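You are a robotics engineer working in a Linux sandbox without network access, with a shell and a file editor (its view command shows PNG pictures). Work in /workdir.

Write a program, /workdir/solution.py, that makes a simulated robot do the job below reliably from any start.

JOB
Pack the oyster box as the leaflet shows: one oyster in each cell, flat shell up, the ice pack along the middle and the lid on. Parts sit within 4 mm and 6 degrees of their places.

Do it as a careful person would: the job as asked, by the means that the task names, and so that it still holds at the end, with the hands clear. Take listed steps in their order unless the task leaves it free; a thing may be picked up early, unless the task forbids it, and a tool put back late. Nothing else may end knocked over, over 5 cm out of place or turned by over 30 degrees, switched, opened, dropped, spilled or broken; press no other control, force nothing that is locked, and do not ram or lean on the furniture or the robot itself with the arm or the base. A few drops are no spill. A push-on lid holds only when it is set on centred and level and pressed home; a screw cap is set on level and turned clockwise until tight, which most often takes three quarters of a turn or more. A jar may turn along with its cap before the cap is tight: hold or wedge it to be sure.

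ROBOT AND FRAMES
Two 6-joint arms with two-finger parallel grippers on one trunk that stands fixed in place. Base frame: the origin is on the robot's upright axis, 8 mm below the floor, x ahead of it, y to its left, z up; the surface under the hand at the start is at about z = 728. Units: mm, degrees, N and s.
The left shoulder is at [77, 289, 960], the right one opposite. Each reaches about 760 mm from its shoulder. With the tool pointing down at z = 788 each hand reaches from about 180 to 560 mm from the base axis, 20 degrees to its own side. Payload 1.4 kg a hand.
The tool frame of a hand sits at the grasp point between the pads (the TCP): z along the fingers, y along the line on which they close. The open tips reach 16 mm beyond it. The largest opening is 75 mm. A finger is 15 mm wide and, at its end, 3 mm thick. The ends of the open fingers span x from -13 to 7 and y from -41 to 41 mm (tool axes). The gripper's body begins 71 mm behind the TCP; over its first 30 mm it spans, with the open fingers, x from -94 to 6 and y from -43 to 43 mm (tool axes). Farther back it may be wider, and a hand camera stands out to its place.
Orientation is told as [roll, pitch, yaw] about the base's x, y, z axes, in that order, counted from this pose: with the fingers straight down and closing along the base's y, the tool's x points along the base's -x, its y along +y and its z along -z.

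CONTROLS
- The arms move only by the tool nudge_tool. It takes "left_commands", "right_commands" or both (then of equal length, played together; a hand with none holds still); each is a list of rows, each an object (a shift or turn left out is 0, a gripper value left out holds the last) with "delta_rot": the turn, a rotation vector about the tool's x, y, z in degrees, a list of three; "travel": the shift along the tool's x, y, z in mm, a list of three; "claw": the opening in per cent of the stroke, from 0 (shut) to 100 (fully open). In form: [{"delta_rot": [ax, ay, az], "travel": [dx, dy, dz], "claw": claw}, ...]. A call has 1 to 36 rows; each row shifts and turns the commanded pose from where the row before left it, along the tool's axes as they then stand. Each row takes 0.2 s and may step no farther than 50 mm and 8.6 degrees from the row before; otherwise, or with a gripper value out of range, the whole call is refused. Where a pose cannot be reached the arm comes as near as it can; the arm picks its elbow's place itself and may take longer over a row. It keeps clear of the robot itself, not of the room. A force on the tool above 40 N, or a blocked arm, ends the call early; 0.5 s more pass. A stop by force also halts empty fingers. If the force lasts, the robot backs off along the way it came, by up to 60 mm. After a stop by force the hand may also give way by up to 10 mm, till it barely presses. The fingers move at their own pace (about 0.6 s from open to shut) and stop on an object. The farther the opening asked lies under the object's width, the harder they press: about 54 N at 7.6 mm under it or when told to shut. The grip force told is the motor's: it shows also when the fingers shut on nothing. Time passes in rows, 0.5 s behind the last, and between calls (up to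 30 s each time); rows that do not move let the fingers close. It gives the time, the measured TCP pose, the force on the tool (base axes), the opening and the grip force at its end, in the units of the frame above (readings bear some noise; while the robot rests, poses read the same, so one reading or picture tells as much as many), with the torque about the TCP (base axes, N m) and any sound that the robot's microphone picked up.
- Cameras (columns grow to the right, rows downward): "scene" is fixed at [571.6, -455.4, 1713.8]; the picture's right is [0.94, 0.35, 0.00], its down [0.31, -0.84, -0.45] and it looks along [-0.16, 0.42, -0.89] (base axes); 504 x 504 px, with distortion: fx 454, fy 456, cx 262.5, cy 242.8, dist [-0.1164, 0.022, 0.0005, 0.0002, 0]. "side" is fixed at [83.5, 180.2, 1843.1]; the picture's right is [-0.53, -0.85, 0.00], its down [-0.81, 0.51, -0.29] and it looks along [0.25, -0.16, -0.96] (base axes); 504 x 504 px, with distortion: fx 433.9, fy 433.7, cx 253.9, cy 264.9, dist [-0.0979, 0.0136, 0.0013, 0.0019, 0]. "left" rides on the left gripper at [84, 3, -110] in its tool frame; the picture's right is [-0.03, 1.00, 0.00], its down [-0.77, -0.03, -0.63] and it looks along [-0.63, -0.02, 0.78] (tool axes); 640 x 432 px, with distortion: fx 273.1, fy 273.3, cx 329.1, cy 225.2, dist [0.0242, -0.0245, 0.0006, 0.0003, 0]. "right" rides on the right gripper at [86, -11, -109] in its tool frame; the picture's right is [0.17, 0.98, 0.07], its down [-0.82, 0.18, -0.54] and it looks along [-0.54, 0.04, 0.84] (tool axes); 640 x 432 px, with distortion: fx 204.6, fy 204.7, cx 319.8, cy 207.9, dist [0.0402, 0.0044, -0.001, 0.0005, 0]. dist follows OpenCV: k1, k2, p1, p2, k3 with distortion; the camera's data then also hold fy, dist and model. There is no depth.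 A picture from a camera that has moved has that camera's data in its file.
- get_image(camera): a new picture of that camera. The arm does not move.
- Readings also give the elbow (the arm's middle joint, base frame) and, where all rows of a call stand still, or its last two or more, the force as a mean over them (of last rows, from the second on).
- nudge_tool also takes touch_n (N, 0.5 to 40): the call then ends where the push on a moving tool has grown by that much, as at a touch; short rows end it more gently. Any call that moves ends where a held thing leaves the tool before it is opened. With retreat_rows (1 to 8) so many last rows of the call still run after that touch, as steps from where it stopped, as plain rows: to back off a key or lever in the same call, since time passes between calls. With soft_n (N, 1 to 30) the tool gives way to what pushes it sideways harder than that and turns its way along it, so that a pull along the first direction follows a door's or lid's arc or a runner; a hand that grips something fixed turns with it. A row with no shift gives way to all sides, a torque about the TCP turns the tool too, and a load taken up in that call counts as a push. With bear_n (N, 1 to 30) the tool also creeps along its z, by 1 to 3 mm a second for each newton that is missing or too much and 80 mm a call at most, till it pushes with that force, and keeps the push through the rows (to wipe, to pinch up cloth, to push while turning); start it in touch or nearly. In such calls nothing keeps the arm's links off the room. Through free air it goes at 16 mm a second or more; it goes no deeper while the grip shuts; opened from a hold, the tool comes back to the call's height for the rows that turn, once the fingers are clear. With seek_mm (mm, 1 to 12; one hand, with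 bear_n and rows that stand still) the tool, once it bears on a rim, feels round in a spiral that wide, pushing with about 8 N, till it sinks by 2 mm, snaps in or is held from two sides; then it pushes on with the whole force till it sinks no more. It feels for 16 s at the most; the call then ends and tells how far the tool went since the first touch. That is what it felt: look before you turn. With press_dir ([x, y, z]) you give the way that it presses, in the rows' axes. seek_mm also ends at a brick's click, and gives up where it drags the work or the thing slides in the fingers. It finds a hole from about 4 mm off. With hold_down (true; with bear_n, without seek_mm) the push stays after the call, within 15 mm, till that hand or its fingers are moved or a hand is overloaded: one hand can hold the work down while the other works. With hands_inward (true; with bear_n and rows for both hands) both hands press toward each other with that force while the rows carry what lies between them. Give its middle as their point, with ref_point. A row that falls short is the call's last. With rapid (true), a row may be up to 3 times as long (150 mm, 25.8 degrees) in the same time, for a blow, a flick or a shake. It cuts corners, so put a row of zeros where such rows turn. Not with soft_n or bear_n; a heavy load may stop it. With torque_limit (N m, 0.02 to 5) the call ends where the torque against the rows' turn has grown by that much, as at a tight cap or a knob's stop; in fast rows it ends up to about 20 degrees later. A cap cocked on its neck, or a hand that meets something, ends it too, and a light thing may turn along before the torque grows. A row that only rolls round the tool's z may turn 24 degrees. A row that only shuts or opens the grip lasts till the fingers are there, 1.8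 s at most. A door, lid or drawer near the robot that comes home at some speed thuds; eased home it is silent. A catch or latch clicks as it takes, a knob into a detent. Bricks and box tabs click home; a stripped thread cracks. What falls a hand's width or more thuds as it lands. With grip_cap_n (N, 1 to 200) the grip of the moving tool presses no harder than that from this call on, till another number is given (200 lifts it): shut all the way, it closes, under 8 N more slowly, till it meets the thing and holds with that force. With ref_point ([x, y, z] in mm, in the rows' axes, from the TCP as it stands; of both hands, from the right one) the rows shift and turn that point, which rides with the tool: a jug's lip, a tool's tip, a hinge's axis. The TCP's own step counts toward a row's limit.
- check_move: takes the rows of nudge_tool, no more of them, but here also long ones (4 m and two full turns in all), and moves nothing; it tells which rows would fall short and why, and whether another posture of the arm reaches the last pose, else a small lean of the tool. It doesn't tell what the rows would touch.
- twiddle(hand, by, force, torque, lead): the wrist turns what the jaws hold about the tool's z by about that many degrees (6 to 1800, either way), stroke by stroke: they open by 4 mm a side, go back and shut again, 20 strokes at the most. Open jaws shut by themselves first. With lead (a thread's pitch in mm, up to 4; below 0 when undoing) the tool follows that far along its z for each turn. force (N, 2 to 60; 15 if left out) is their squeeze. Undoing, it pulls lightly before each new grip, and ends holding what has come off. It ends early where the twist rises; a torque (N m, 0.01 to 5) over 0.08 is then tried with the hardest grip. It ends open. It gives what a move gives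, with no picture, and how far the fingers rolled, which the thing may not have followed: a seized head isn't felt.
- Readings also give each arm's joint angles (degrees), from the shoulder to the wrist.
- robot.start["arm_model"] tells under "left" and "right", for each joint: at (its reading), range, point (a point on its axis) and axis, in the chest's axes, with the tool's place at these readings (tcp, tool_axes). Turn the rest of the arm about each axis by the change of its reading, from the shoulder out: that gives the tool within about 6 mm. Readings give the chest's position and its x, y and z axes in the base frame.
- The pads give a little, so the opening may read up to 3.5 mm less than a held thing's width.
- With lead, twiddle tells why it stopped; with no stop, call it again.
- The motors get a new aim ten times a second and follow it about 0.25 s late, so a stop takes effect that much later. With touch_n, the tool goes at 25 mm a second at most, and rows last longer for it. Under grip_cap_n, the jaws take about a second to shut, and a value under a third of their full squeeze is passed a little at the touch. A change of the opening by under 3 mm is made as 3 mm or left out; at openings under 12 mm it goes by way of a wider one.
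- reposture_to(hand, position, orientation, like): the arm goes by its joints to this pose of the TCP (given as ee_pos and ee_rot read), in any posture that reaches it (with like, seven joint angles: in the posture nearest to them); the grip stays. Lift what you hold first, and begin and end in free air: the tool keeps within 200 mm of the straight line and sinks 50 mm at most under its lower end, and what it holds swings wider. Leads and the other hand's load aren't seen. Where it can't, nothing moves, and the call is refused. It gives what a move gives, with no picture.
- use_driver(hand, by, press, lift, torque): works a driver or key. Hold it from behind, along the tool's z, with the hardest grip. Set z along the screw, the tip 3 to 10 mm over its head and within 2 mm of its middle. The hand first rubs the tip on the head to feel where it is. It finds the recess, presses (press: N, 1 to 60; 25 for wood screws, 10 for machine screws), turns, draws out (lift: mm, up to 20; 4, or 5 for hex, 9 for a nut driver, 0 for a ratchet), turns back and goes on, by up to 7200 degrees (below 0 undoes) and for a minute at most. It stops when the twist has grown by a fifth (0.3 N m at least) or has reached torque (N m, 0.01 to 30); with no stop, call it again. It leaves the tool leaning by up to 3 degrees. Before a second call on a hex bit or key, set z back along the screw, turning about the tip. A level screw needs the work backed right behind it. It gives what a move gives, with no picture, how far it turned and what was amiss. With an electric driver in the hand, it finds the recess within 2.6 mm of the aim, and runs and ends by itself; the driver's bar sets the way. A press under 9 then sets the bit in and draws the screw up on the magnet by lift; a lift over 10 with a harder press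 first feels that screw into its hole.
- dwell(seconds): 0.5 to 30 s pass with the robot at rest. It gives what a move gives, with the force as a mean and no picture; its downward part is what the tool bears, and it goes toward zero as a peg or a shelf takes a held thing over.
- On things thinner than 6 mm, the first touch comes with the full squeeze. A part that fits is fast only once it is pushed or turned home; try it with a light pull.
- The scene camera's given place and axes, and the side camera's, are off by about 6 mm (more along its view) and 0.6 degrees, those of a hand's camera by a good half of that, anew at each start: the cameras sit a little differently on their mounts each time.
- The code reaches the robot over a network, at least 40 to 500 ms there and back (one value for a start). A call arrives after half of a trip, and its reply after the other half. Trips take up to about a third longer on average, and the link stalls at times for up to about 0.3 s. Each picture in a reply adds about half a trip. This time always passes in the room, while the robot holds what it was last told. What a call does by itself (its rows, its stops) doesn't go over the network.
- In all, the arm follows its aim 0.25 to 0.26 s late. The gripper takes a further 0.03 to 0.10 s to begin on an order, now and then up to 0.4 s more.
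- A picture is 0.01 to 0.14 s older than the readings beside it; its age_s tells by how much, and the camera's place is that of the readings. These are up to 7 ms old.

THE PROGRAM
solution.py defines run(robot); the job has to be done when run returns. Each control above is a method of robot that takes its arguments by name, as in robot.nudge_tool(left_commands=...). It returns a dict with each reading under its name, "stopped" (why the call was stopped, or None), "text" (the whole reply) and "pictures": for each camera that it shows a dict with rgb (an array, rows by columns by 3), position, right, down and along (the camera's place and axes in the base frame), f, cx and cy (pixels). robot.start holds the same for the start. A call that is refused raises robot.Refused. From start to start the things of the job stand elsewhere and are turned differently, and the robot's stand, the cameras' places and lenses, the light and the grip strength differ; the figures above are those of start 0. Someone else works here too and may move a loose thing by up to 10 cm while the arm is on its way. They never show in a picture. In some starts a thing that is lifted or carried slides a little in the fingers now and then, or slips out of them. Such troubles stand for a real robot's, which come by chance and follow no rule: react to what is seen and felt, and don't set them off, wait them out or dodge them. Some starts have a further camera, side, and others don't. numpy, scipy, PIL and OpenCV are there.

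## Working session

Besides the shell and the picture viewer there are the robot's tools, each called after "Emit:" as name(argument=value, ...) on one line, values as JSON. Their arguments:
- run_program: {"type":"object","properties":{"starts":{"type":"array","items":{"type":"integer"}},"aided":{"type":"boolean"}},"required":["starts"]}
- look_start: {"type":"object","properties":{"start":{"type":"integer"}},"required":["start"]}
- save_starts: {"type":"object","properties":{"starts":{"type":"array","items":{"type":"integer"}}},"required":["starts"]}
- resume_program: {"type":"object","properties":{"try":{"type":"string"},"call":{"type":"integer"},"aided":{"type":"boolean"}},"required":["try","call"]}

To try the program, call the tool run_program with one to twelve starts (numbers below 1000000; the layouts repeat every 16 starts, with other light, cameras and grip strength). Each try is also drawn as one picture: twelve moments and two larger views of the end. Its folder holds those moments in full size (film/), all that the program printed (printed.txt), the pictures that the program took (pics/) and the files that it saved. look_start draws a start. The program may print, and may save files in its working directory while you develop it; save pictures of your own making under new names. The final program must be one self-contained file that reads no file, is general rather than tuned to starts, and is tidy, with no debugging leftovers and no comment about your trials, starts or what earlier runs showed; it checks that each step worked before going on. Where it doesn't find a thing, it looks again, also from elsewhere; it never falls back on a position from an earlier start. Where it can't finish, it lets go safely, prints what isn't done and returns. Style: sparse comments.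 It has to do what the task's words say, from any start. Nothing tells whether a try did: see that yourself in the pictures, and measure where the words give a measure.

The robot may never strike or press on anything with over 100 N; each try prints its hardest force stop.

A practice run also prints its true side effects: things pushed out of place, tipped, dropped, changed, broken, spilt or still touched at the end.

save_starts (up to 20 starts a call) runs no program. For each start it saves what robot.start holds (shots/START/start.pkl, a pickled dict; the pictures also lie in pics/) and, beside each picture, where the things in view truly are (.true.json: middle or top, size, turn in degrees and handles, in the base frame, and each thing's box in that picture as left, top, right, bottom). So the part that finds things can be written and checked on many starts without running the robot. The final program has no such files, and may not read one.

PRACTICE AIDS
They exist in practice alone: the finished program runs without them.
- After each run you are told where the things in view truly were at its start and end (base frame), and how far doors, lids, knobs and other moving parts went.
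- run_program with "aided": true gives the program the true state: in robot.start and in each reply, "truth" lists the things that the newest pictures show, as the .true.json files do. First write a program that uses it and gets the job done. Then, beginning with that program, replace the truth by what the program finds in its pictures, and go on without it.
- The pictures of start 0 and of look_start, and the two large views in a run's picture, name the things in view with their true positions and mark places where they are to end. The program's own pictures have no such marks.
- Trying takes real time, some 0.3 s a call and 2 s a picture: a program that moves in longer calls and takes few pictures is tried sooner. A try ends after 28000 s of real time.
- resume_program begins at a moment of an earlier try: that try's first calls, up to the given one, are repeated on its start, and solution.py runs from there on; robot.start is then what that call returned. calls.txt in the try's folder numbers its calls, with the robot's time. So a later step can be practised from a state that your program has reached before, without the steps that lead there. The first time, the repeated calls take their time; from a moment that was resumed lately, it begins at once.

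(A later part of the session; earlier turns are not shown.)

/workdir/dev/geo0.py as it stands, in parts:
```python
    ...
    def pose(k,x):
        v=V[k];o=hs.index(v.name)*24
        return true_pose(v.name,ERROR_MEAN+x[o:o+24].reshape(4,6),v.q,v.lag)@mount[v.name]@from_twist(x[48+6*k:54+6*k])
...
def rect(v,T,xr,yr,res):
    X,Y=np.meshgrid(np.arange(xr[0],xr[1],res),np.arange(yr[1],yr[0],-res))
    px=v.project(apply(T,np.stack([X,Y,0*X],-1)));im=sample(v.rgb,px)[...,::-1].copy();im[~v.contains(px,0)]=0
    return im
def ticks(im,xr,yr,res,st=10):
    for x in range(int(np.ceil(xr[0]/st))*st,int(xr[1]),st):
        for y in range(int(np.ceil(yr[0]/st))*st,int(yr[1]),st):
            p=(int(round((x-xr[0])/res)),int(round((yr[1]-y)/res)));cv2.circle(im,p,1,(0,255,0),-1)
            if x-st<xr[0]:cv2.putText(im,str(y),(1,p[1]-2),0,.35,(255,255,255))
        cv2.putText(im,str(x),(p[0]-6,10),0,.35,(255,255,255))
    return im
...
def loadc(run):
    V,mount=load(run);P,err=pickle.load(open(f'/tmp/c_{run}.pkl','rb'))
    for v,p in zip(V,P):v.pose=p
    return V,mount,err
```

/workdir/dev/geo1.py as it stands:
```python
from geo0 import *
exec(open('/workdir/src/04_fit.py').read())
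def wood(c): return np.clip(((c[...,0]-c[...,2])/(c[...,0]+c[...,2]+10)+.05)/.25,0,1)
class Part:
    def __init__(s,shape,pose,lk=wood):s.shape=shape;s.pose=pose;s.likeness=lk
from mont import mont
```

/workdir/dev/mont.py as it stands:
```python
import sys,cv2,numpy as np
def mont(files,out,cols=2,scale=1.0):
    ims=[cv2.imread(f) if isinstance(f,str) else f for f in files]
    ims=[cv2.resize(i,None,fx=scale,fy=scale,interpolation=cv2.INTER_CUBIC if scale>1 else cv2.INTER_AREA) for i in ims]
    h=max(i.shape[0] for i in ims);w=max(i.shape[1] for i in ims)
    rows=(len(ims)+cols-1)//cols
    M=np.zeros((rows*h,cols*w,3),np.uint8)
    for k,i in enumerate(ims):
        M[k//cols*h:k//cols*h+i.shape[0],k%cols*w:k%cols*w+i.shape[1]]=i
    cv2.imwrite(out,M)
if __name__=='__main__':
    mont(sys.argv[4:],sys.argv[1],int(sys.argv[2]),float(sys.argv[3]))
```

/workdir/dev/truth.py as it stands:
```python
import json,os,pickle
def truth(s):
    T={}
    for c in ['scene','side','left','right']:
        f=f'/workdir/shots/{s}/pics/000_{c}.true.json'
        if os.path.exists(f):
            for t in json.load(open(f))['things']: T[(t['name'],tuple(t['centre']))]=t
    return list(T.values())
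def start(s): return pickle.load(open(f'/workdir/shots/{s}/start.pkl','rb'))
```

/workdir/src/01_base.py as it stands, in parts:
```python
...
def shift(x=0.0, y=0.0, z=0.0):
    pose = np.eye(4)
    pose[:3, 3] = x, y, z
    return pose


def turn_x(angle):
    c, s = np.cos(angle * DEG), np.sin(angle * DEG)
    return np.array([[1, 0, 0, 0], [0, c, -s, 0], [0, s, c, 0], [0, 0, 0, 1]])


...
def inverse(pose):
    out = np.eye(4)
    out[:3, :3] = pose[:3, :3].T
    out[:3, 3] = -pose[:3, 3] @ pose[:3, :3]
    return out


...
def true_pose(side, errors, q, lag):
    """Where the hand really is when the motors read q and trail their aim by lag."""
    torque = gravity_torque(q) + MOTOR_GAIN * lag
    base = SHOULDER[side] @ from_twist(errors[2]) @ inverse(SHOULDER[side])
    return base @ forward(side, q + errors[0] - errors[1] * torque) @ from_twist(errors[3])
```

View /workdir/v/a.png

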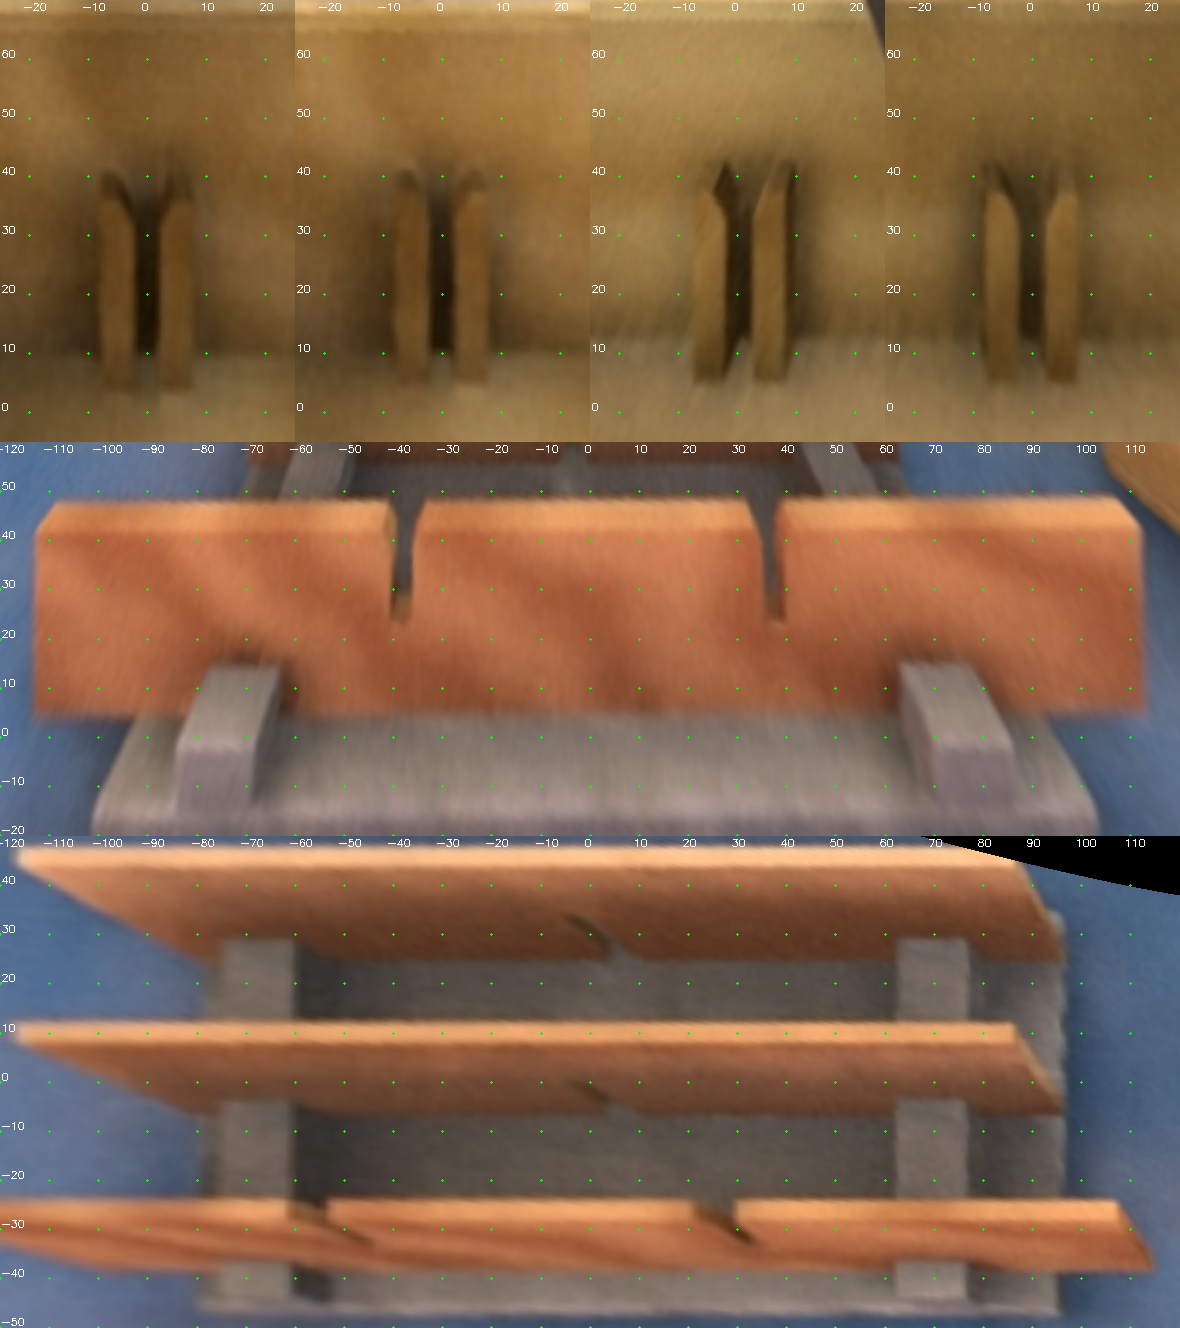

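```bash
cd /workdir/dev; export OMP_NUM_THREADS=1 OPENBLAS_NUM_THREADS=1; sed -i 's/\[12, 8, 12, 0.15, 0.15, 0.1\], \[5, 3, 5, 0.3, 0.3, 0.3\]/[12, 8, 12, 1.2, 1.2, 0.5], [5, 3, 5, 0.4, 0.4, 0.4]/' ../src/01_base.py; python3 geo0.py 006_start6; python3 - <<'E'
from geo1 import *
V,mount,err=loadc('006_start6')
g=lambda im:(255*(im/255.)**.6).astype(np.uint8)
def tool(v):
    q=v.e['q']['left'];return true_pose('left',err['left'],q,v.e['qc']['left']-q)
YZ=np.array([[0,0,1,0],[1,0,0,0],[0,1,0,0],[0,0,0,1.]])
a=ticks(g(rect(V[51],tool(V[51])@shift(0,-39,0)@turn_x(90),(-110,30),(-110,30),.33)),(-110,30),(-110,30),.33)
b=ticks(g(rect(V[50],tool(V[50])@shift(5,0,0)@YZ,(-80,80),(-110,30),.33)),(-80,80),(-110,30),.33)
o=[]
for i in(45,48):
    v=V[i];T=v.pose@inverse(mount['left']);r=(-80,80) if i==45 else (-70,70)
    o.append(ticks(g(rect(v,T@shift(6,0,0)@YZ,r,(-90,30),.33)),r,(-90,30),.33))
A=np.hstack([a,b]);Bm=np.hstack(o)
cv2.imwrite('../v/a.png',np.vstack([A,Bm[:,:A.shape[1]]]))
E
```

```text
14693 0.284725355710248
[[-0.07  0.58 -0.26  1.22  0.1   0.89]
 [-0.02 -0.    0.01 -0.01  0.    0.  ]
 [ 6.37 -0.26 -2.29  0.01 -0.05 -0.02]
 [ 1.92  2.17  3.44 -0.06 -0.19 -0.05]
 [ 0.54  0.72 -0.43 -1.83 -1.74  4.32]
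 [ 0.02 -0.   -0.    0.    0.05 -0.05]
 [-6.37  0.26  2.29  0.23  0.06  0.13]
 [ 5.46  2.93  0.39 -0.06 -0.05 -0.12]] [0.13 0.17 0.07 0.04 0.03 0.02]
```

View /workdir/v/a.png

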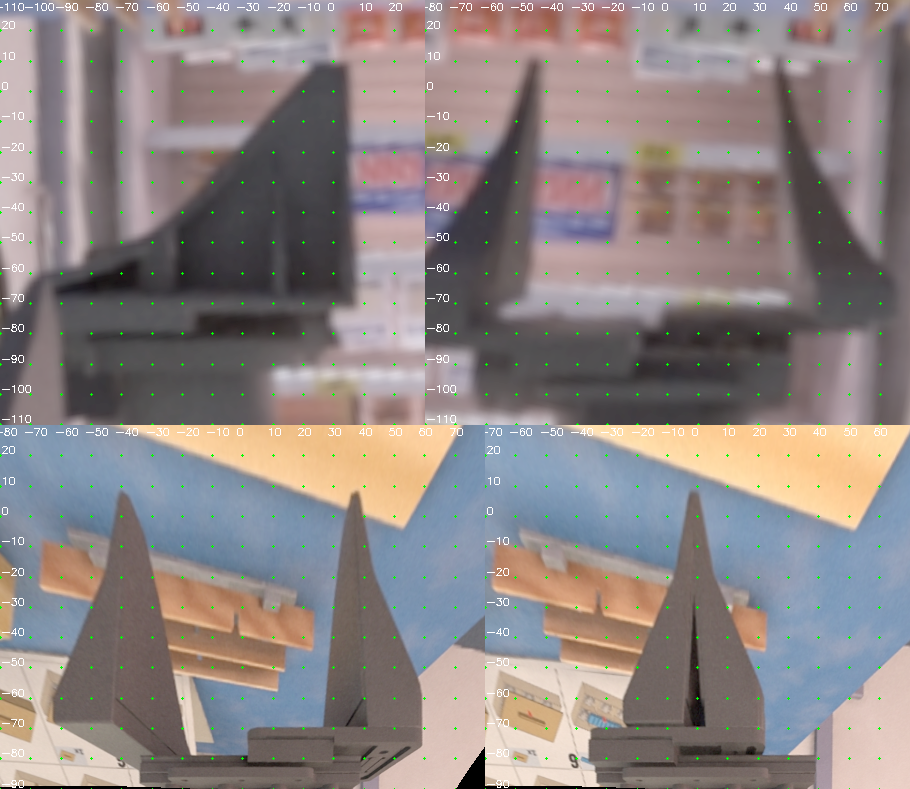

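```bash
cd /workdir; ls; ls dev src runs; cat src/01_base.py
```

```text
dev
pics
runs
shots
solution.py
src
start0
v
dev:
ba.py
ba2.py
ba3.py
ba4.py
base.py
geo0.py
geo1.py
kin.py
mont.py
truth.py

runs:
002_start6
004_start0
004_start4
004_start6
004_start8
005_start15
005_start9
006_start6

src:
01_base.py
03_view.py
04_fit.py
"""Packs the oyster box: long divider, short dividers, six oysters, ice pack, lid.

Poses are 4 x 4 matrices in the base frame; lengths are in mm and angles in degrees.
"""
import itertools
from functools import lru_cache

import cv2
import numpy as np
from scipy.ndimage import gaussian_filter1d, maximum_filter1d
from scipy.spatial import ConvexHull
from scipy.spatial.transform import Rotation

DEG = np.pi / 180
UP = np.array([0.0, 0.0, 1.0])


class Trouble(Exception):
    """A step did not work out; the things have to be looked at afresh."""


# ---------------------------------------------------------------- geometry

def shift(x=0.0, y=0.0, z=0.0):
    pose = np.eye(4)
    pose[:3, 3] = x, y, z
    return pose


def turn_x(angle):
    c, s = np.cos(angle * DEG), np.sin(angle * DEG)
    return np.array([[1, 0, 0, 0], [0, c, -s, 0], [0, s, c, 0], [0, 0, 0, 1]])


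def turn_y(angle):
    c, s = np.cos(angle * DEG), np.sin(angle * DEG)
    return np.array([[c, 0, s, 0], [0, 1, 0, 0], [-s, 0, c, 0], [0, 0, 0, 1]])


def turn_z(angle):
    c, s = np.cos(angle * DEG), np.sin(angle * DEG)
    return np.array([[c, -s, 0, 0], [s, c, 0, 0], [0, 0, 1, 0], [0, 0, 0, 1]])


def inverse(pose):
    out = np.eye(4)
    out[:3, :3] = pose[:3, :3].T
    out[:3, 3] = -pose[:3, 3] @ pose[:3, :3]
    return out


def apply(pose, points):
    return np.asarray(points, float) @ pose[:3, :3].T + pose[:3, 3]


def from_twist(twist):
    pose = shift(*twist[:3])
    pose[:3, :3] = cv2.Rodrigues(np.asarray(twist[3:], float) * DEG)[0]
    return pose


def to_twist(pose):
    return np.r_[pose[:3, 3], Rotation.from_matrix(pose[:3, :3]).as_rotvec() / DEG]


def difference(a, b):
    """Distance and angle between two poses."""
    cosine = (np.sum(a[:3, :3] * b[:3, :3]) - 1) / 2
    return np.linalg.norm(a[:3, 3] - b[:3, 3]), np.arccos(min(1, max(-1, cosine))) / DEG


def between(a, b, length, angle):
    """Poses on the straight way from a (left out) to b, in steps of at most this size."""
    twist = to_twist(inverse(a) @ b)
    count = int(max(np.linalg.norm(twist[:3]) / length, np.linalg.norm(twist[3:]) / angle)) + 1
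    return [a @ from_twist(twist * (k + 1) / count) for k in range(count)]


def yaw_of(pose):
    return np.arctan2(pose[1, 0], pose[0, 0]) / DEG


def tilt_of(pose):
    return np.arccos(min(1, max(-1, pose[2, 2]))) / DEG


def wrap(angle, period=360):
    return (angle + period / 2) % period - period / 2


def unit(vectors):
    return vectors / np.maximum(np.linalg.norm(vectors, axis=-1, keepdims=True), 1e-9)


def cuboid(x, y, z):
    """Corners of a box; each side is given as a span or as a half length."""
    return np.array(list(itertools.product(*[(-s, s) if np.isscalar(s) else s for s in (x, y, z)])), float)


def prism(outline, half_thickness):
    return np.array([(x, y, z) for x, z in outline for y in (-half_thickness, half_thickness)], float)


class Shape:
    """A solid made of convex pieces, with sample points along its edges."""

    def __init__(self, pieces, spacing=4.0):
        self.planes, self.starts, corners, samples = [], [], [], []
        for piece in pieces:
            hull = ConvexHull(piece)
            corners.append(hull.points[hull.vertices])
            self.starts.append(len(self.planes))
            self.planes.extend(np.unique(hull.equations.round(5), axis=0))
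            for face, (simplex, neighbours) in enumerate(zip(hull.simplices, hull.neighbors)):
                for k, other in enumerate(neighbours):
                    n1, n2 = hull.equations[face, :3], hull.equations[other, :3]
                    if other < face or n1 @ n2 > 0.99999:
                        continue
                    a, b = hull.points[np.delete(simplex, k)]
                    count = max(1, round(np.linalg.norm(b - a) / spacing))
                    samples += [(a + (b - a) * (i + 0.5) / count, unit(b - a), n1, n2) for i in range(count)]
        self.planes, self.pieces, self.corners = np.array(self.planes), corners, np.vstack(corners)
        points, tangents, n1, n2 = np.array(samples).transpose(1, 0, 2)
        cosine = np.sum(n1 * n2, 1)[:, None]
        real = np.ones(len(points), bool)
        if len(pieces) > 1:
            for a, b in ((n1, n2), (n2, n1)):
                real &= self.distance(points + 0.5 * unit(b - cosine * a) - 0.001 * a) > 0
        self.points, self.tangents, self.faces = points[real], tangents[real], (n1[real], n2[real])
        self.sharp = cosine[real, 0] < 0.6
        self.surface = np.vstack([self.corners, self.points])
        self.low, self.high = self.corners.min(0), self.corners.max(0)
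        self.middle = (self.low + self.high) / 2
        self.radius = np.linalg.norm(self.corners - self.middle, axis=1).max()

    def distance(self, points):
        """Lower bound of the distance to the solid; negative inside."""
        height = points @ self.planes[:, :3].T + self.planes[:, 3]
        return np.maximum.reduceat(height, self.starts, axis=1).min(1)

    def hides(self, eye, points):
        rays = points - eye
        hidden = np.zeros(len(points), bool)
        near = np.linalg.norm(np.cross(unit(rays), self.middle - eye), axis=1) < self.radius
        if near.any():
            rate = rays[near] @ self.planes[:, :3].T + 1e-9
            when = -(self.planes[:, :3] @ eye + self.planes[:, 3] + 0.05) / rate
            enter = np.maximum.reduceat(np.where(rate < 0, when, 0), self.starts, axis=1)
            leave = np.minimum.reduceat(np.where(rate > 0, when, 1), self.starts, axis=1)
            hidden[near] = (np.maximum(enter, 0) < np.minimum(leave, 1)).any(1)
        return hidden


# ---------------------------------------------------------------- arm kinematics

DOWN = np.diag([-1.0, 1.0, -1.0, 1.0])
SHOULDER = {"left": shift(60, 300, 960), "right": shift(60, -300, 960)}
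UPPER_ARM, FOREARM, WRIST_DROP = 264.0, (245.0, 60.0), 74.0
FLANGE_TO_TOOL = shift(-44, 0, -166.3) @ DOWN
JOINT_LOW = np.array([-140, -80, 20, -87, -87, -117.0])
JOINT_HIGH = np.array([140, 115, 170, 87, 87, 117.0])
MOTOR_GAIN = np.array([80, 80, 80, 10, 10, 10]) * DEG
STICTION = np.array([0.45, 1.25, 1.2, 0.85, 1.0, 0.95])
STROKE = 75.0


def link_poses(side, q):
    """Frames of the upper arm, forearm, wrist, flange and tool."""
    upper = SHOULDER[side] @ turn_z(q[0]) @ shift(20) @ turn_y(q[1])
    fore = upper @ shift(z=UPPER_ARM) @ turn_y(q[2] - 90)
    wrist = fore @ shift(FOREARM[0], 0, FOREARM[1]) @ turn_y(q[3] - 90)
    flange = wrist @ shift(z=-WRIST_DROP) @ turn_x(q[4])
    return upper, fore, wrist, flange, flange @ turn_z(q[5]) @ FLANGE_TO_TOOL


def forward(side, q):
    return link_poses(side, q)[-1]


def backward(side, pose):
    """Joint angles for a tool pose, or None if it is too far away."""
    flange = inverse(SHOULDER[side]) @ pose @ inverse(FLANGE_TO_TOOL)
    heading = np.arctan2(flange[1, 3], flange[0, 3]) / DEG
    m = turn_z(-heading) @ flange
    pitch = np.arctan2(m[0, 2], m[2, 2])
    out, up = m[0, 3] + WRIST_DROP * np.sin(pitch) - 20, m[2, 3] + WRIST_DROP * np.cos(pitch)
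    fore = np.hypot(*FOREARM)
    cosine = (out ** 2 + up ** 2 - UPPER_ARM ** 2 - fore ** 2) / (2 * UPPER_ARM * fore)
    if abs(cosine) > 1 or abs(m[1, 2]) > 1:
        return None
    bend = np.arccos(cosine)
    shoulder = (np.arctan2(out, up) - np.arctan2(fore * np.sin(bend), UPPER_ARM + fore * cosine)) / DEG
    elbow = (bend + np.arctan2(FOREARM[1], FOREARM[0])) / DEG
    return np.array([heading, shoulder, elbow, pitch / DEG + 180 - shoulder - elbow,
                     -np.arcsin(m[1, 2]) / DEG, np.arctan2(m[1, 0], m[1, 1]) / DEG])


def within_limits(q, margin=0.0):
    return q is not None and bool(np.all(q > JOINT_LOW + margin) and np.all(q < JOINT_HIGH - margin))


def gravity_torque(q):
    shoulder, fore, pitch, roll = np.array([q[1], q[1] + q[2] - 14, q[1] + q[2] + q[3] - 180, q[4]]) * DEG
    wrist = (0.9 + 0.6 * np.cos(roll)) * np.sin(pitch) - 0.1 * np.cos(pitch)
    elbow = wrist - 4.9 * np.sin(fore)
    return np.array([0, elbow - 8.4 * np.sin(shoulder), elbow, wrist, 0.6 * np.sin(roll) * np.cos(pitch), 0])


# Rows: joint zero errors, give per N m, error at the shoulder, error at the tool.
ERROR_MEAN = np.array([[0] * 6, [0.32, 0.045, 0.03, 0.55, 0.6, 0.55], [0] * 6, [0] * 6])
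ERROR_SPREAD = np.array([[1, 0.7, 0.7, 3, 1.5, 3], [0.08, 0.03, 0.04, 0.15, 0.2, 0.15],
                         [12, 8, 12, 1.2, 1.2, 0.5], [5, 3, 5, 0.4, 0.4, 0.4]])


def true_pose(side, errors, q, lag):
    """Where the hand really is when the motors read q and trail their aim by lag."""
    torque = gravity_torque(q) + MOTOR_GAIN * lag
    base = SHOULDER[side] @ from_twist(errors[2]) @ inverse(SHOULDER[side])
    return base @ forward(side, q + errors[0] - errors[1] * torque) @ from_twist(errors[3])
```

```bash
cd /workdir; cat src/03_view.py src/04_fit.py; cat dev/geo0.py dev/geo1.py
```

```text
# ---------------------------------------------------------------- pictures

def camera_pose(picture):
    pose = shift(*picture["position"])
    pose[:3, :3] = Rotation.from_matrix(np.c_[picture["right"], picture["down"], picture["along"]]).as_matrix()
    return pose


def sample(image, pixels):
    """Bilinear values of an image at (column, row) positions of any shape."""
    flat = pixels.reshape(-1, 2).astype(np.float32)
    padded = np.zeros((len(flat) // 1024 + 1, 1024, 2), np.float32)
    padded.reshape(-1, 2)[:len(flat)] = flat
    values = cv2.remap(image, padded, None, cv2.INTER_LINEAR, borderMode=cv2.BORDER_REPLICATE)
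    return values.reshape((-1,) + image.shape[2:])[:len(flat)].reshape(pixels.shape[:-1] + image.shape[2:])


class View:
    """A picture with its camera, and the robot's links as they stood when it was taken."""

    def __init__(self, name, picture):
        self.name, self.rgb, self.pose = name, np.ascontiguousarray(picture["rgb"]), camera_pose(picture)
        self.focal = np.array([picture["f"], picture.get("fy", picture["f"])])
        self.centre = np.array([picture["cx"], picture["cy"]])
        self.distortion = np.array(picture.get("dist", [0.0] * 5), float)
        self.size = np.array(self.rgb.shape[1::-1])
        self.q = self.lag = None
        self.links = []

    @property
    def eye(self):
        return self.pose[:3, 3]

    def project(self, points):
        local = (points - self.eye) @ self.pose[:3, :3]
        depth = np.maximum(local[..., 2], 1e-3)
        x, y = np.clip(local[..., 0] / depth, -9, 9), np.clip(local[..., 1] / depth, -9, 9)
        k1, k2, p1, p2, k3 = self.distortion
        r2 = np.minimum(x * x + y * y, 3.0)
        gain = 1 + r2 * (k1 + r2 * (k2 + r2 * k3))
        return np.stack([x * gain + 2 * p1 * x * y + p2 * (r2 + 2 * x * x),
                         y * gain + 2 * p2 * x * y + p1 * (r2 + 2 * y * y)], -1) * self.focal + self.centre

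    def rays(self, pixels):
        """Unit directions in the camera's own axes."""
        matrix = np.array([[self.focal[0], 0, self.centre[0]], [0, self.focal[1], self.centre[1]], [0, 0, 1]])
        flat = cv2.undistortPointsIter(np.array(pixels, float).reshape(-1, 1, 2), matrix, self.distortion,
                                       None, None, (3, 30, 1e-6)).reshape(-1, 2)
        return unit(np.c_[flat, np.ones(len(flat))])

    def contains(self, pixels, margin=3):
        wide = np.linalg.norm((pixels - self.centre) / self.focal, axis=-1) > 1.5
        return np.all((pixels > margin) & (pixels < self.size - 1 - margin), axis=-1) & ~wide

    def sees(self, points, parts=()):
        seen = self.contains(self.project(points))
        for shape, pose in self.links + [(part.shape, part.pose) for part in parts]:
            if seen.any():
                back = inverse(pose)
                seen[seen] = ~shape.hides(apply(back, self.eye), apply(back, points[seen]))
        return seen

    def slopes(self, points, normals):
        """How far each point's picture moves along its normal per mm of the point."""
        here = self.project(points)
        return np.stack([np.sum((self.project(points + 0.1 * e) - here) * normals, 1) * 10 for e in np.eye(3)], 1)


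# ---------------------------------------------------------------- fitting shapes to edges

class Edges:
    """The visible edge points of a part in a view, each with the strongest colour steps across it."""

    def __init__(self, view, part, scene, reach):
        shape = part.shape
        toward = unit(apply(inverse(part.pose), view.eye) - shape.points)
        first, second = (np.sum(toward * normal, 1) for normal in shape.faces)
        outline = first * second < 0
        chosen = np.flatnonzero(outline | (shape.sharp & (first > 0.05) & (second > 0.05)))
        lifted = apply(part.pose, shape.points[chosen] + 0.6 * toward[chosen])
        chosen = chosen[view.sees(lifted, [part] + [other for other in scene if other is not part])]
        self.view, self.part, self.local, self.outline = view, part, shape.points[chosen], outline[chosen]
        self.points = apply(part.pose, self.local)
        self.pixels = view.project(self.points)
        along = view.project(apply(part.pose, self.local + shape.tangents[chosen])) - self.pixels
        self.length = np.clip(np.linalg.norm(along, axis=1), 0, 1.5)
        along = unit(along)
        outward = view.project(apply(part.pose, self.local + sum(n[chosen] for n in shape.faces))) - self.pixels
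        normals = along[:, ::-1] * [1, -1]
        self.normals = normals * np.where(np.sum(normals * outward, 1) < 0, -1, 1)[:, None]
        self.slopes = view.slopes(self.points, self.normals)

        half = int(np.clip(reach * np.linalg.norm(self.slopes, axis=1).max(initial=0), 2, 40)) + 3
        steps = np.arange(-half, half + 0.1, 0.5)
        grid = self.pixels[:, None] + steps[:, None] * self.normals[:, None]
        image = view.rgb.astype(np.float32)
        colour = sum(sample(image, grid + k * along[:, None]) for k in (-1.5, -0.5, 0.5, 1.5)) / 4
        change = np.linalg.norm(gaussian_filter1d(colour, 1.2, axis=1, order=1), axis=2)
        change *= 200 / (colour.max(2) + 60)
        before, after = np.roll(change, 1, 1), np.roll(change, -1, 1)
        peak = (change > before) & (change >= after) & view.contains(grid) & (np.abs(steps) <= half - 2)
        likeness = part.likeness(colour)
        inner, outer = np.roll(likeness, 3, 1), np.roll(likeness, -3, 1)
        fitting = np.where(self.outline[:, None], inner * np.clip(0.5 + inner - outer, 0, 1), 0.5 * inner * outer)
        strength = peak * fitting * change ** 2 / (change ** 2 + 16)
        best = np.argsort(-strength, 1)[:, :5]
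        refined = steps + 0.25 * (after - before) / np.maximum(2 * change - before - after, 1e-6) * peak
        self.offsets, self.weights = np.take_along_axis(refined, best, 1), np.take_along_axis(strength, best, 1)

    def jacobian(self, frame):
        """Pixels along the normals per unit of a twist in this frame."""
        slopes = self.slopes @ frame[:3, :3]
        return np.c_[slopes, np.cross(apply(inverse(frame), self.points), slopes) * DEG]

    def nearest(self, width):
        return nearest_steps(self.offsets, self.weights, np.zeros(len(self.offsets)), width)


def nearest_steps(offsets, weights, moved, width):
    votes = weights * np.exp(-0.5 * ((offsets - moved[..., None]) / width) ** 2)
    return offsets[np.arange(len(offsets)), votes.argmax(-1)], votes.max(-1)


def best_twist(edges, frame, spread, guess, tries):
    """The twist in a frame that puts the most edge points on colour steps, given a prior around guess."""
    jacobian = np.vstack([e.jacobian(frame) for e in edges]) * spread
    offsets, weights = np.vstack([e.offsets for e in edges]), np.vstack([e.weights * e.length[:, None] for e in edges])
    centre = guess / spread
    x = np.zeros((tries, 6))
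    x[1:] = centre + np.random.default_rng(0).normal(size=(tries - 1, 6))
    widest = max(1.5, 0.4 * np.sqrt(np.mean(np.sum(jacobian ** 2, 1)))) if tries > 1 else 1.2
    for width in np.geomspace(widest, 0.7, 8):
        target, votes = nearest_steps(offsets, weights, x @ jacobian.T, width)
        weighted = jacobian.T * (votes / width ** 2)[:, None]
        x = np.linalg.solve(weighted @ jacobian + np.eye(6), weighted @ target[..., None] + centre[:, None])[..., 0]
    votes = nearest_steps(offsets, weights, x @ jacobian.T, 0.9)[1]
    return x[np.argmax(votes.sum(1) - 0.7 * np.sum((x - centre) ** 2, 1))] * spread


def support(edges, width=1.2):
    """The share of the visible outline that lies on a colour step, and that outline's length in points."""
    votes = np.concatenate([e.nearest(width)[1][e.outline] for e in edges])
    length = np.concatenate([e.length[e.outline] for e in edges])
    return float(np.minimum(2.5 * votes, 1) @ length / max(length.sum(), 1e-6)), float(length.sum())


def align(part, views, scene, spread, tries=40):
    """Moves the part onto its edges in the views; spread is the doubt about its pose, in its own axes."""
    spread, prior = np.array(spread, float), part.pose
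    reach = 2.5 * (spread[:3].max() + spread[3:].max() * DEG * part.shape.radius * 0.7)
    for count, distance in ((tries, reach), (1, 3), (1, 2)):
        edges = [Edges(view, part, scene, distance) for view in views]
        if sum(len(e.points) for e in edges) < 8:
            return 0.0, 0.0
        part.pose = part.pose @ from_twist(
            best_twist(edges, part.pose, spread, to_twist(inverse(part.pose) @ prior), count))
    return support([Edges(view, part, scene, 2) for view in views])


def register(view, parts, scene, spread, tries=30):
    """Corrects the view's camera pose so that parts of known pose lie on their edges."""
    spread, prior = np.repeat(spread, 3).astype(float), view.pose
    reach = 2.5 * (spread[0] + spread[3] * DEG * np.linalg.norm(parts[0].pose[:3, 3] - view.eye))
    for count, distance in ((tries, reach), (1, 3)):
        edges = [Edges(view, part, scene, distance) for part in parts]
        if sum(len(e.points) for e in edges) < 20:
            return 0.0, 0.0
        twist = best_twist(edges, view.pose, spread, to_twist(inverse(prior) @ view.pose), count)
        view.pose = view.pose @ inverse(from_twist(twist))
    return support(edges)
import pickle,sys,os
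for f in('01_base','03_view'):exec(open(f'/workdir/src/{f}.py').read())
np.set_printoptions(precision=2,suppress=True,linewidth=200)
from truth import start,truth
from kin import qread
def load(run,log='log.pkl'):
    s=int(run.split('start')[1]);d=start(s)
    mount={h:inverse(forward(h,qread(h,{h+'_joint angles':d['arm_model'][h]['at']})))@camera_pose(d['pictures'][h]) for h in SHOULDER}
    V=[]
    for e in pickle.load(open(f'/workdir/runs/{run}/{log}','rb')):
        if 'cam' not in e:continue
        v=View(e['cam'],e['pic']);v.e=e
        if v.name in mount:
            v.q=backward(v.name,v.pose@inverse(mount[v.name]));v.lag=np.clip(e['qc'][v.name]-v.q,-1.5*STICTION,1.5*STICTION)
        V.append(v)
    return V,mount
def matches(V):
    sift=cv2.SIFT_create(contrastThreshold=.02,enable_precise_upscale=True);F=[];masks={}
    for h in SHOULDER:
        S=np.array([v.rgb.max(2) for v in V if v.name==h]);m=(np.percentile(S,70,axis=0)<100).astype(np.uint8)
        masks[h]=1-cv2.dilate(m,np.ones((21,21)));masks[h][330:]=0
    for v in V:
        k,d=sift.detectAndCompute(cv2.cvtColor(v.rgb,cv2.COLOR_RGB2GRAY),masks[v.name]);d=np.sqrt(d/d.sum(1,keepdims=True))
        F.append((v.rays([x.pt for x in k]),d))
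    M=[]
    for i in range(len(V)):
        for j in range(i):
            if np.linalg.norm(V[i].eye-V[j].eye)<20:continue
            S=F[i][1]@F[j][1].T;ar=np.arange(len(S));o=S.argmax(1);s1=S[ar,o];mut=S.argmax(0)[o]==ar;S[ar,o]=0
            g=((1-s1)<.64*(1-S.max(1)))&mut
            if g.sum()<12:continue
            a=F[i][0][g];b=F[j][0][o[g]]
            E,m=cv2.findEssentialMat(a[:,:2]/a[:,2:],b[:,:2]/b[:,2:],np.eye(3),cv2.USAC_FAST,.99,1/230,300)
            if m is None or m.sum()<12:continue
            m=m[:,0]>0;M.append((np.full(m.sum(),i),np.full(m.sum(),j),a[m],b[m]))
    return [np.concatenate(x) for x in zip(*M)]
def calib(V,mount,free=(.3,.06)):
    import scipy.sparse as sp
    I,J,a,b=matches(V);n=len(V);hs=list(SHOULDER)
    sig=np.r_[ERROR_SPREAD.ravel(),ERROR_SPREAD.ravel(),np.tile(np.repeat(free,3),n)];x=np.zeros(len(sig))
    def pose(k,x):
        v=V[k];o=hs.index(v.name)*24
        return true_pose(v.name,ERROR_MEAN+x[o:o+24].reshape(4,6),v.q,v.lag)@mount[v.name]@from_twist(x[48+6*k:54+6*k])
    for sc in [20,12,8,4,2,1,.7,.5,.5,.5]:
        T=np.array([pose(k,x) for k in range(n)]);G=np.zeros((6*n,len(x)))
        for k in range(n):
            o=hs.index(V[k].name)*24
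            for c in list(range(o,o+24))+list(range(48+6*k,54+6*k)):
                y=x.copy();y[c]+=.01;P=pose(k,y);M=P[:3,:3]@T[k,:3,:3].T
                G[6*k:6*k+6,c]=np.r_[P[:3,3]-T[k,:3,3],M[2,1],M[0,2],M[1,0]]*100
        R=T[:,:3,:3];C=T[:,:3,3]
        u=np.einsum('nij,nj->ni',R[I],a);v=np.einsum('nij,nj->ni',R[J],b);t=C[J]-C[I]
        den=np.sqrt((np.cross(t,u)**2).sum(1)+(np.cross(t,v)**2).sum(1))/230
        r=(t*np.cross(u,v)).sum(1)/den
        jt=np.cross(u,v)/den[:,None]-r[:,None]*t/(t*t).sum(1)[:,None]
        Jm=np.c_[-jt,np.cross(u,np.cross(v,t))/den[:,None],jt,np.cross(v,np.cross(t,u))/den[:,None]]
        w=1/(1+(r/sc)**2)/max(sc,.5)/2
        cols=np.c_[I[:,None]*6+np.arange(6),J[:,None]*6+np.arange(6)]
        S=sp.csr_matrix(((Jm*w[:,None]).ravel(),(np.repeat(np.arange(len(r)),12),cols.ravel())),shape=(len(r),6*n))
        x-=np.linalg.solve(G.T@(S.T@S).toarray()@G+np.diag(sig**-2.),G.T@(S.T@(r*w))+x/sig**2)
    print(len(r),np.median(abs(r)));print(x[:48].reshape(8,6),x[48:].reshape(-1,6).std(0))
    for k in range(n):V[k].pose=pose(k,x)
    return {h:ERROR_MEAN+x[24*i:24*i+24].reshape(4,6) for i,h in enumerate(hs)}
def draw(v,edges,sc=1,col=(0,255,0),im=None):
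    if im is None: im=cv2.resize(v.rgb[...,::-1],None,fx=sc,fy=sc,interpolation=cv2.INTER_CUBIC).copy()
    for p in v.project(edges):
        if v.contains(p):cv2.circle(im,tuple(((p+.5)*sc*16-8).astype(int)),10,col,-1,cv2.LINE_AA,4)
    return im
def tri(obs):
    A=np.zeros((3,3));b=np.zeros(3)
    for v,px in obs:
        d=v.pose[:3,:3]@v.rays([px])[0];M=np.eye(3)-np.outer(d,d);A+=M;b+=M@v.eye
    return np.linalg.solve(A,b)
def rect(v,T,xr,yr,res):
    X,Y=np.meshgrid(np.arange(xr[0],xr[1],res),np.arange(yr[1],yr[0],-res))
    px=v.project(apply(T,np.stack([X,Y,0*X],-1)));im=sample(v.rgb,px)[...,::-1].copy();im[~v.contains(px,0)]=0
    return im
def ticks(im,xr,yr,res,st=10):
    for x in range(int(np.ceil(xr[0]/st))*st,int(xr[1]),st):
        for y in range(int(np.ceil(yr[0]/st))*st,int(yr[1]),st):
            p=(int(round((x-xr[0])/res)),int(round((yr[1]-y)/res)));cv2.circle(im,p,1,(0,255,0),-1)
            if x-st<xr[0]:cv2.putText(im,str(y),(1,p[1]-2),0,.35,(255,255,255))
        cv2.putText(im,str(x),(p[0]-6,10),0,.35,(255,255,255))
    return im
if __name__=='__main__':
    V,mount=load(sys.argv[1]);err=calib([v for v in V if v.q is not None],mount)
    pickle.dump(([v.pose for v in V],err),open(f'/tmp/c_{sys.argv[1]}.pkl','wb'))
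def loadc(run):
    V,mount=load(run);P,err=pickle.load(open(f'/tmp/c_{run}.pkl','rb'))
    for v,p in zip(V,P):v.pose=p
    return V,mount,err
from geo0 import *
exec(open('/workdir/src/04_fit.py').read())
def wood(c): return np.clip(((c[...,0]-c[...,2])/(c[...,0]+c[...,2]+10)+.05)/.25,0,1)
class Part:
    def __init__(s,shape,pose,lk=wood):s.shape=shape;s.pose=pose;s.likeness=lk
from mont import mont
```

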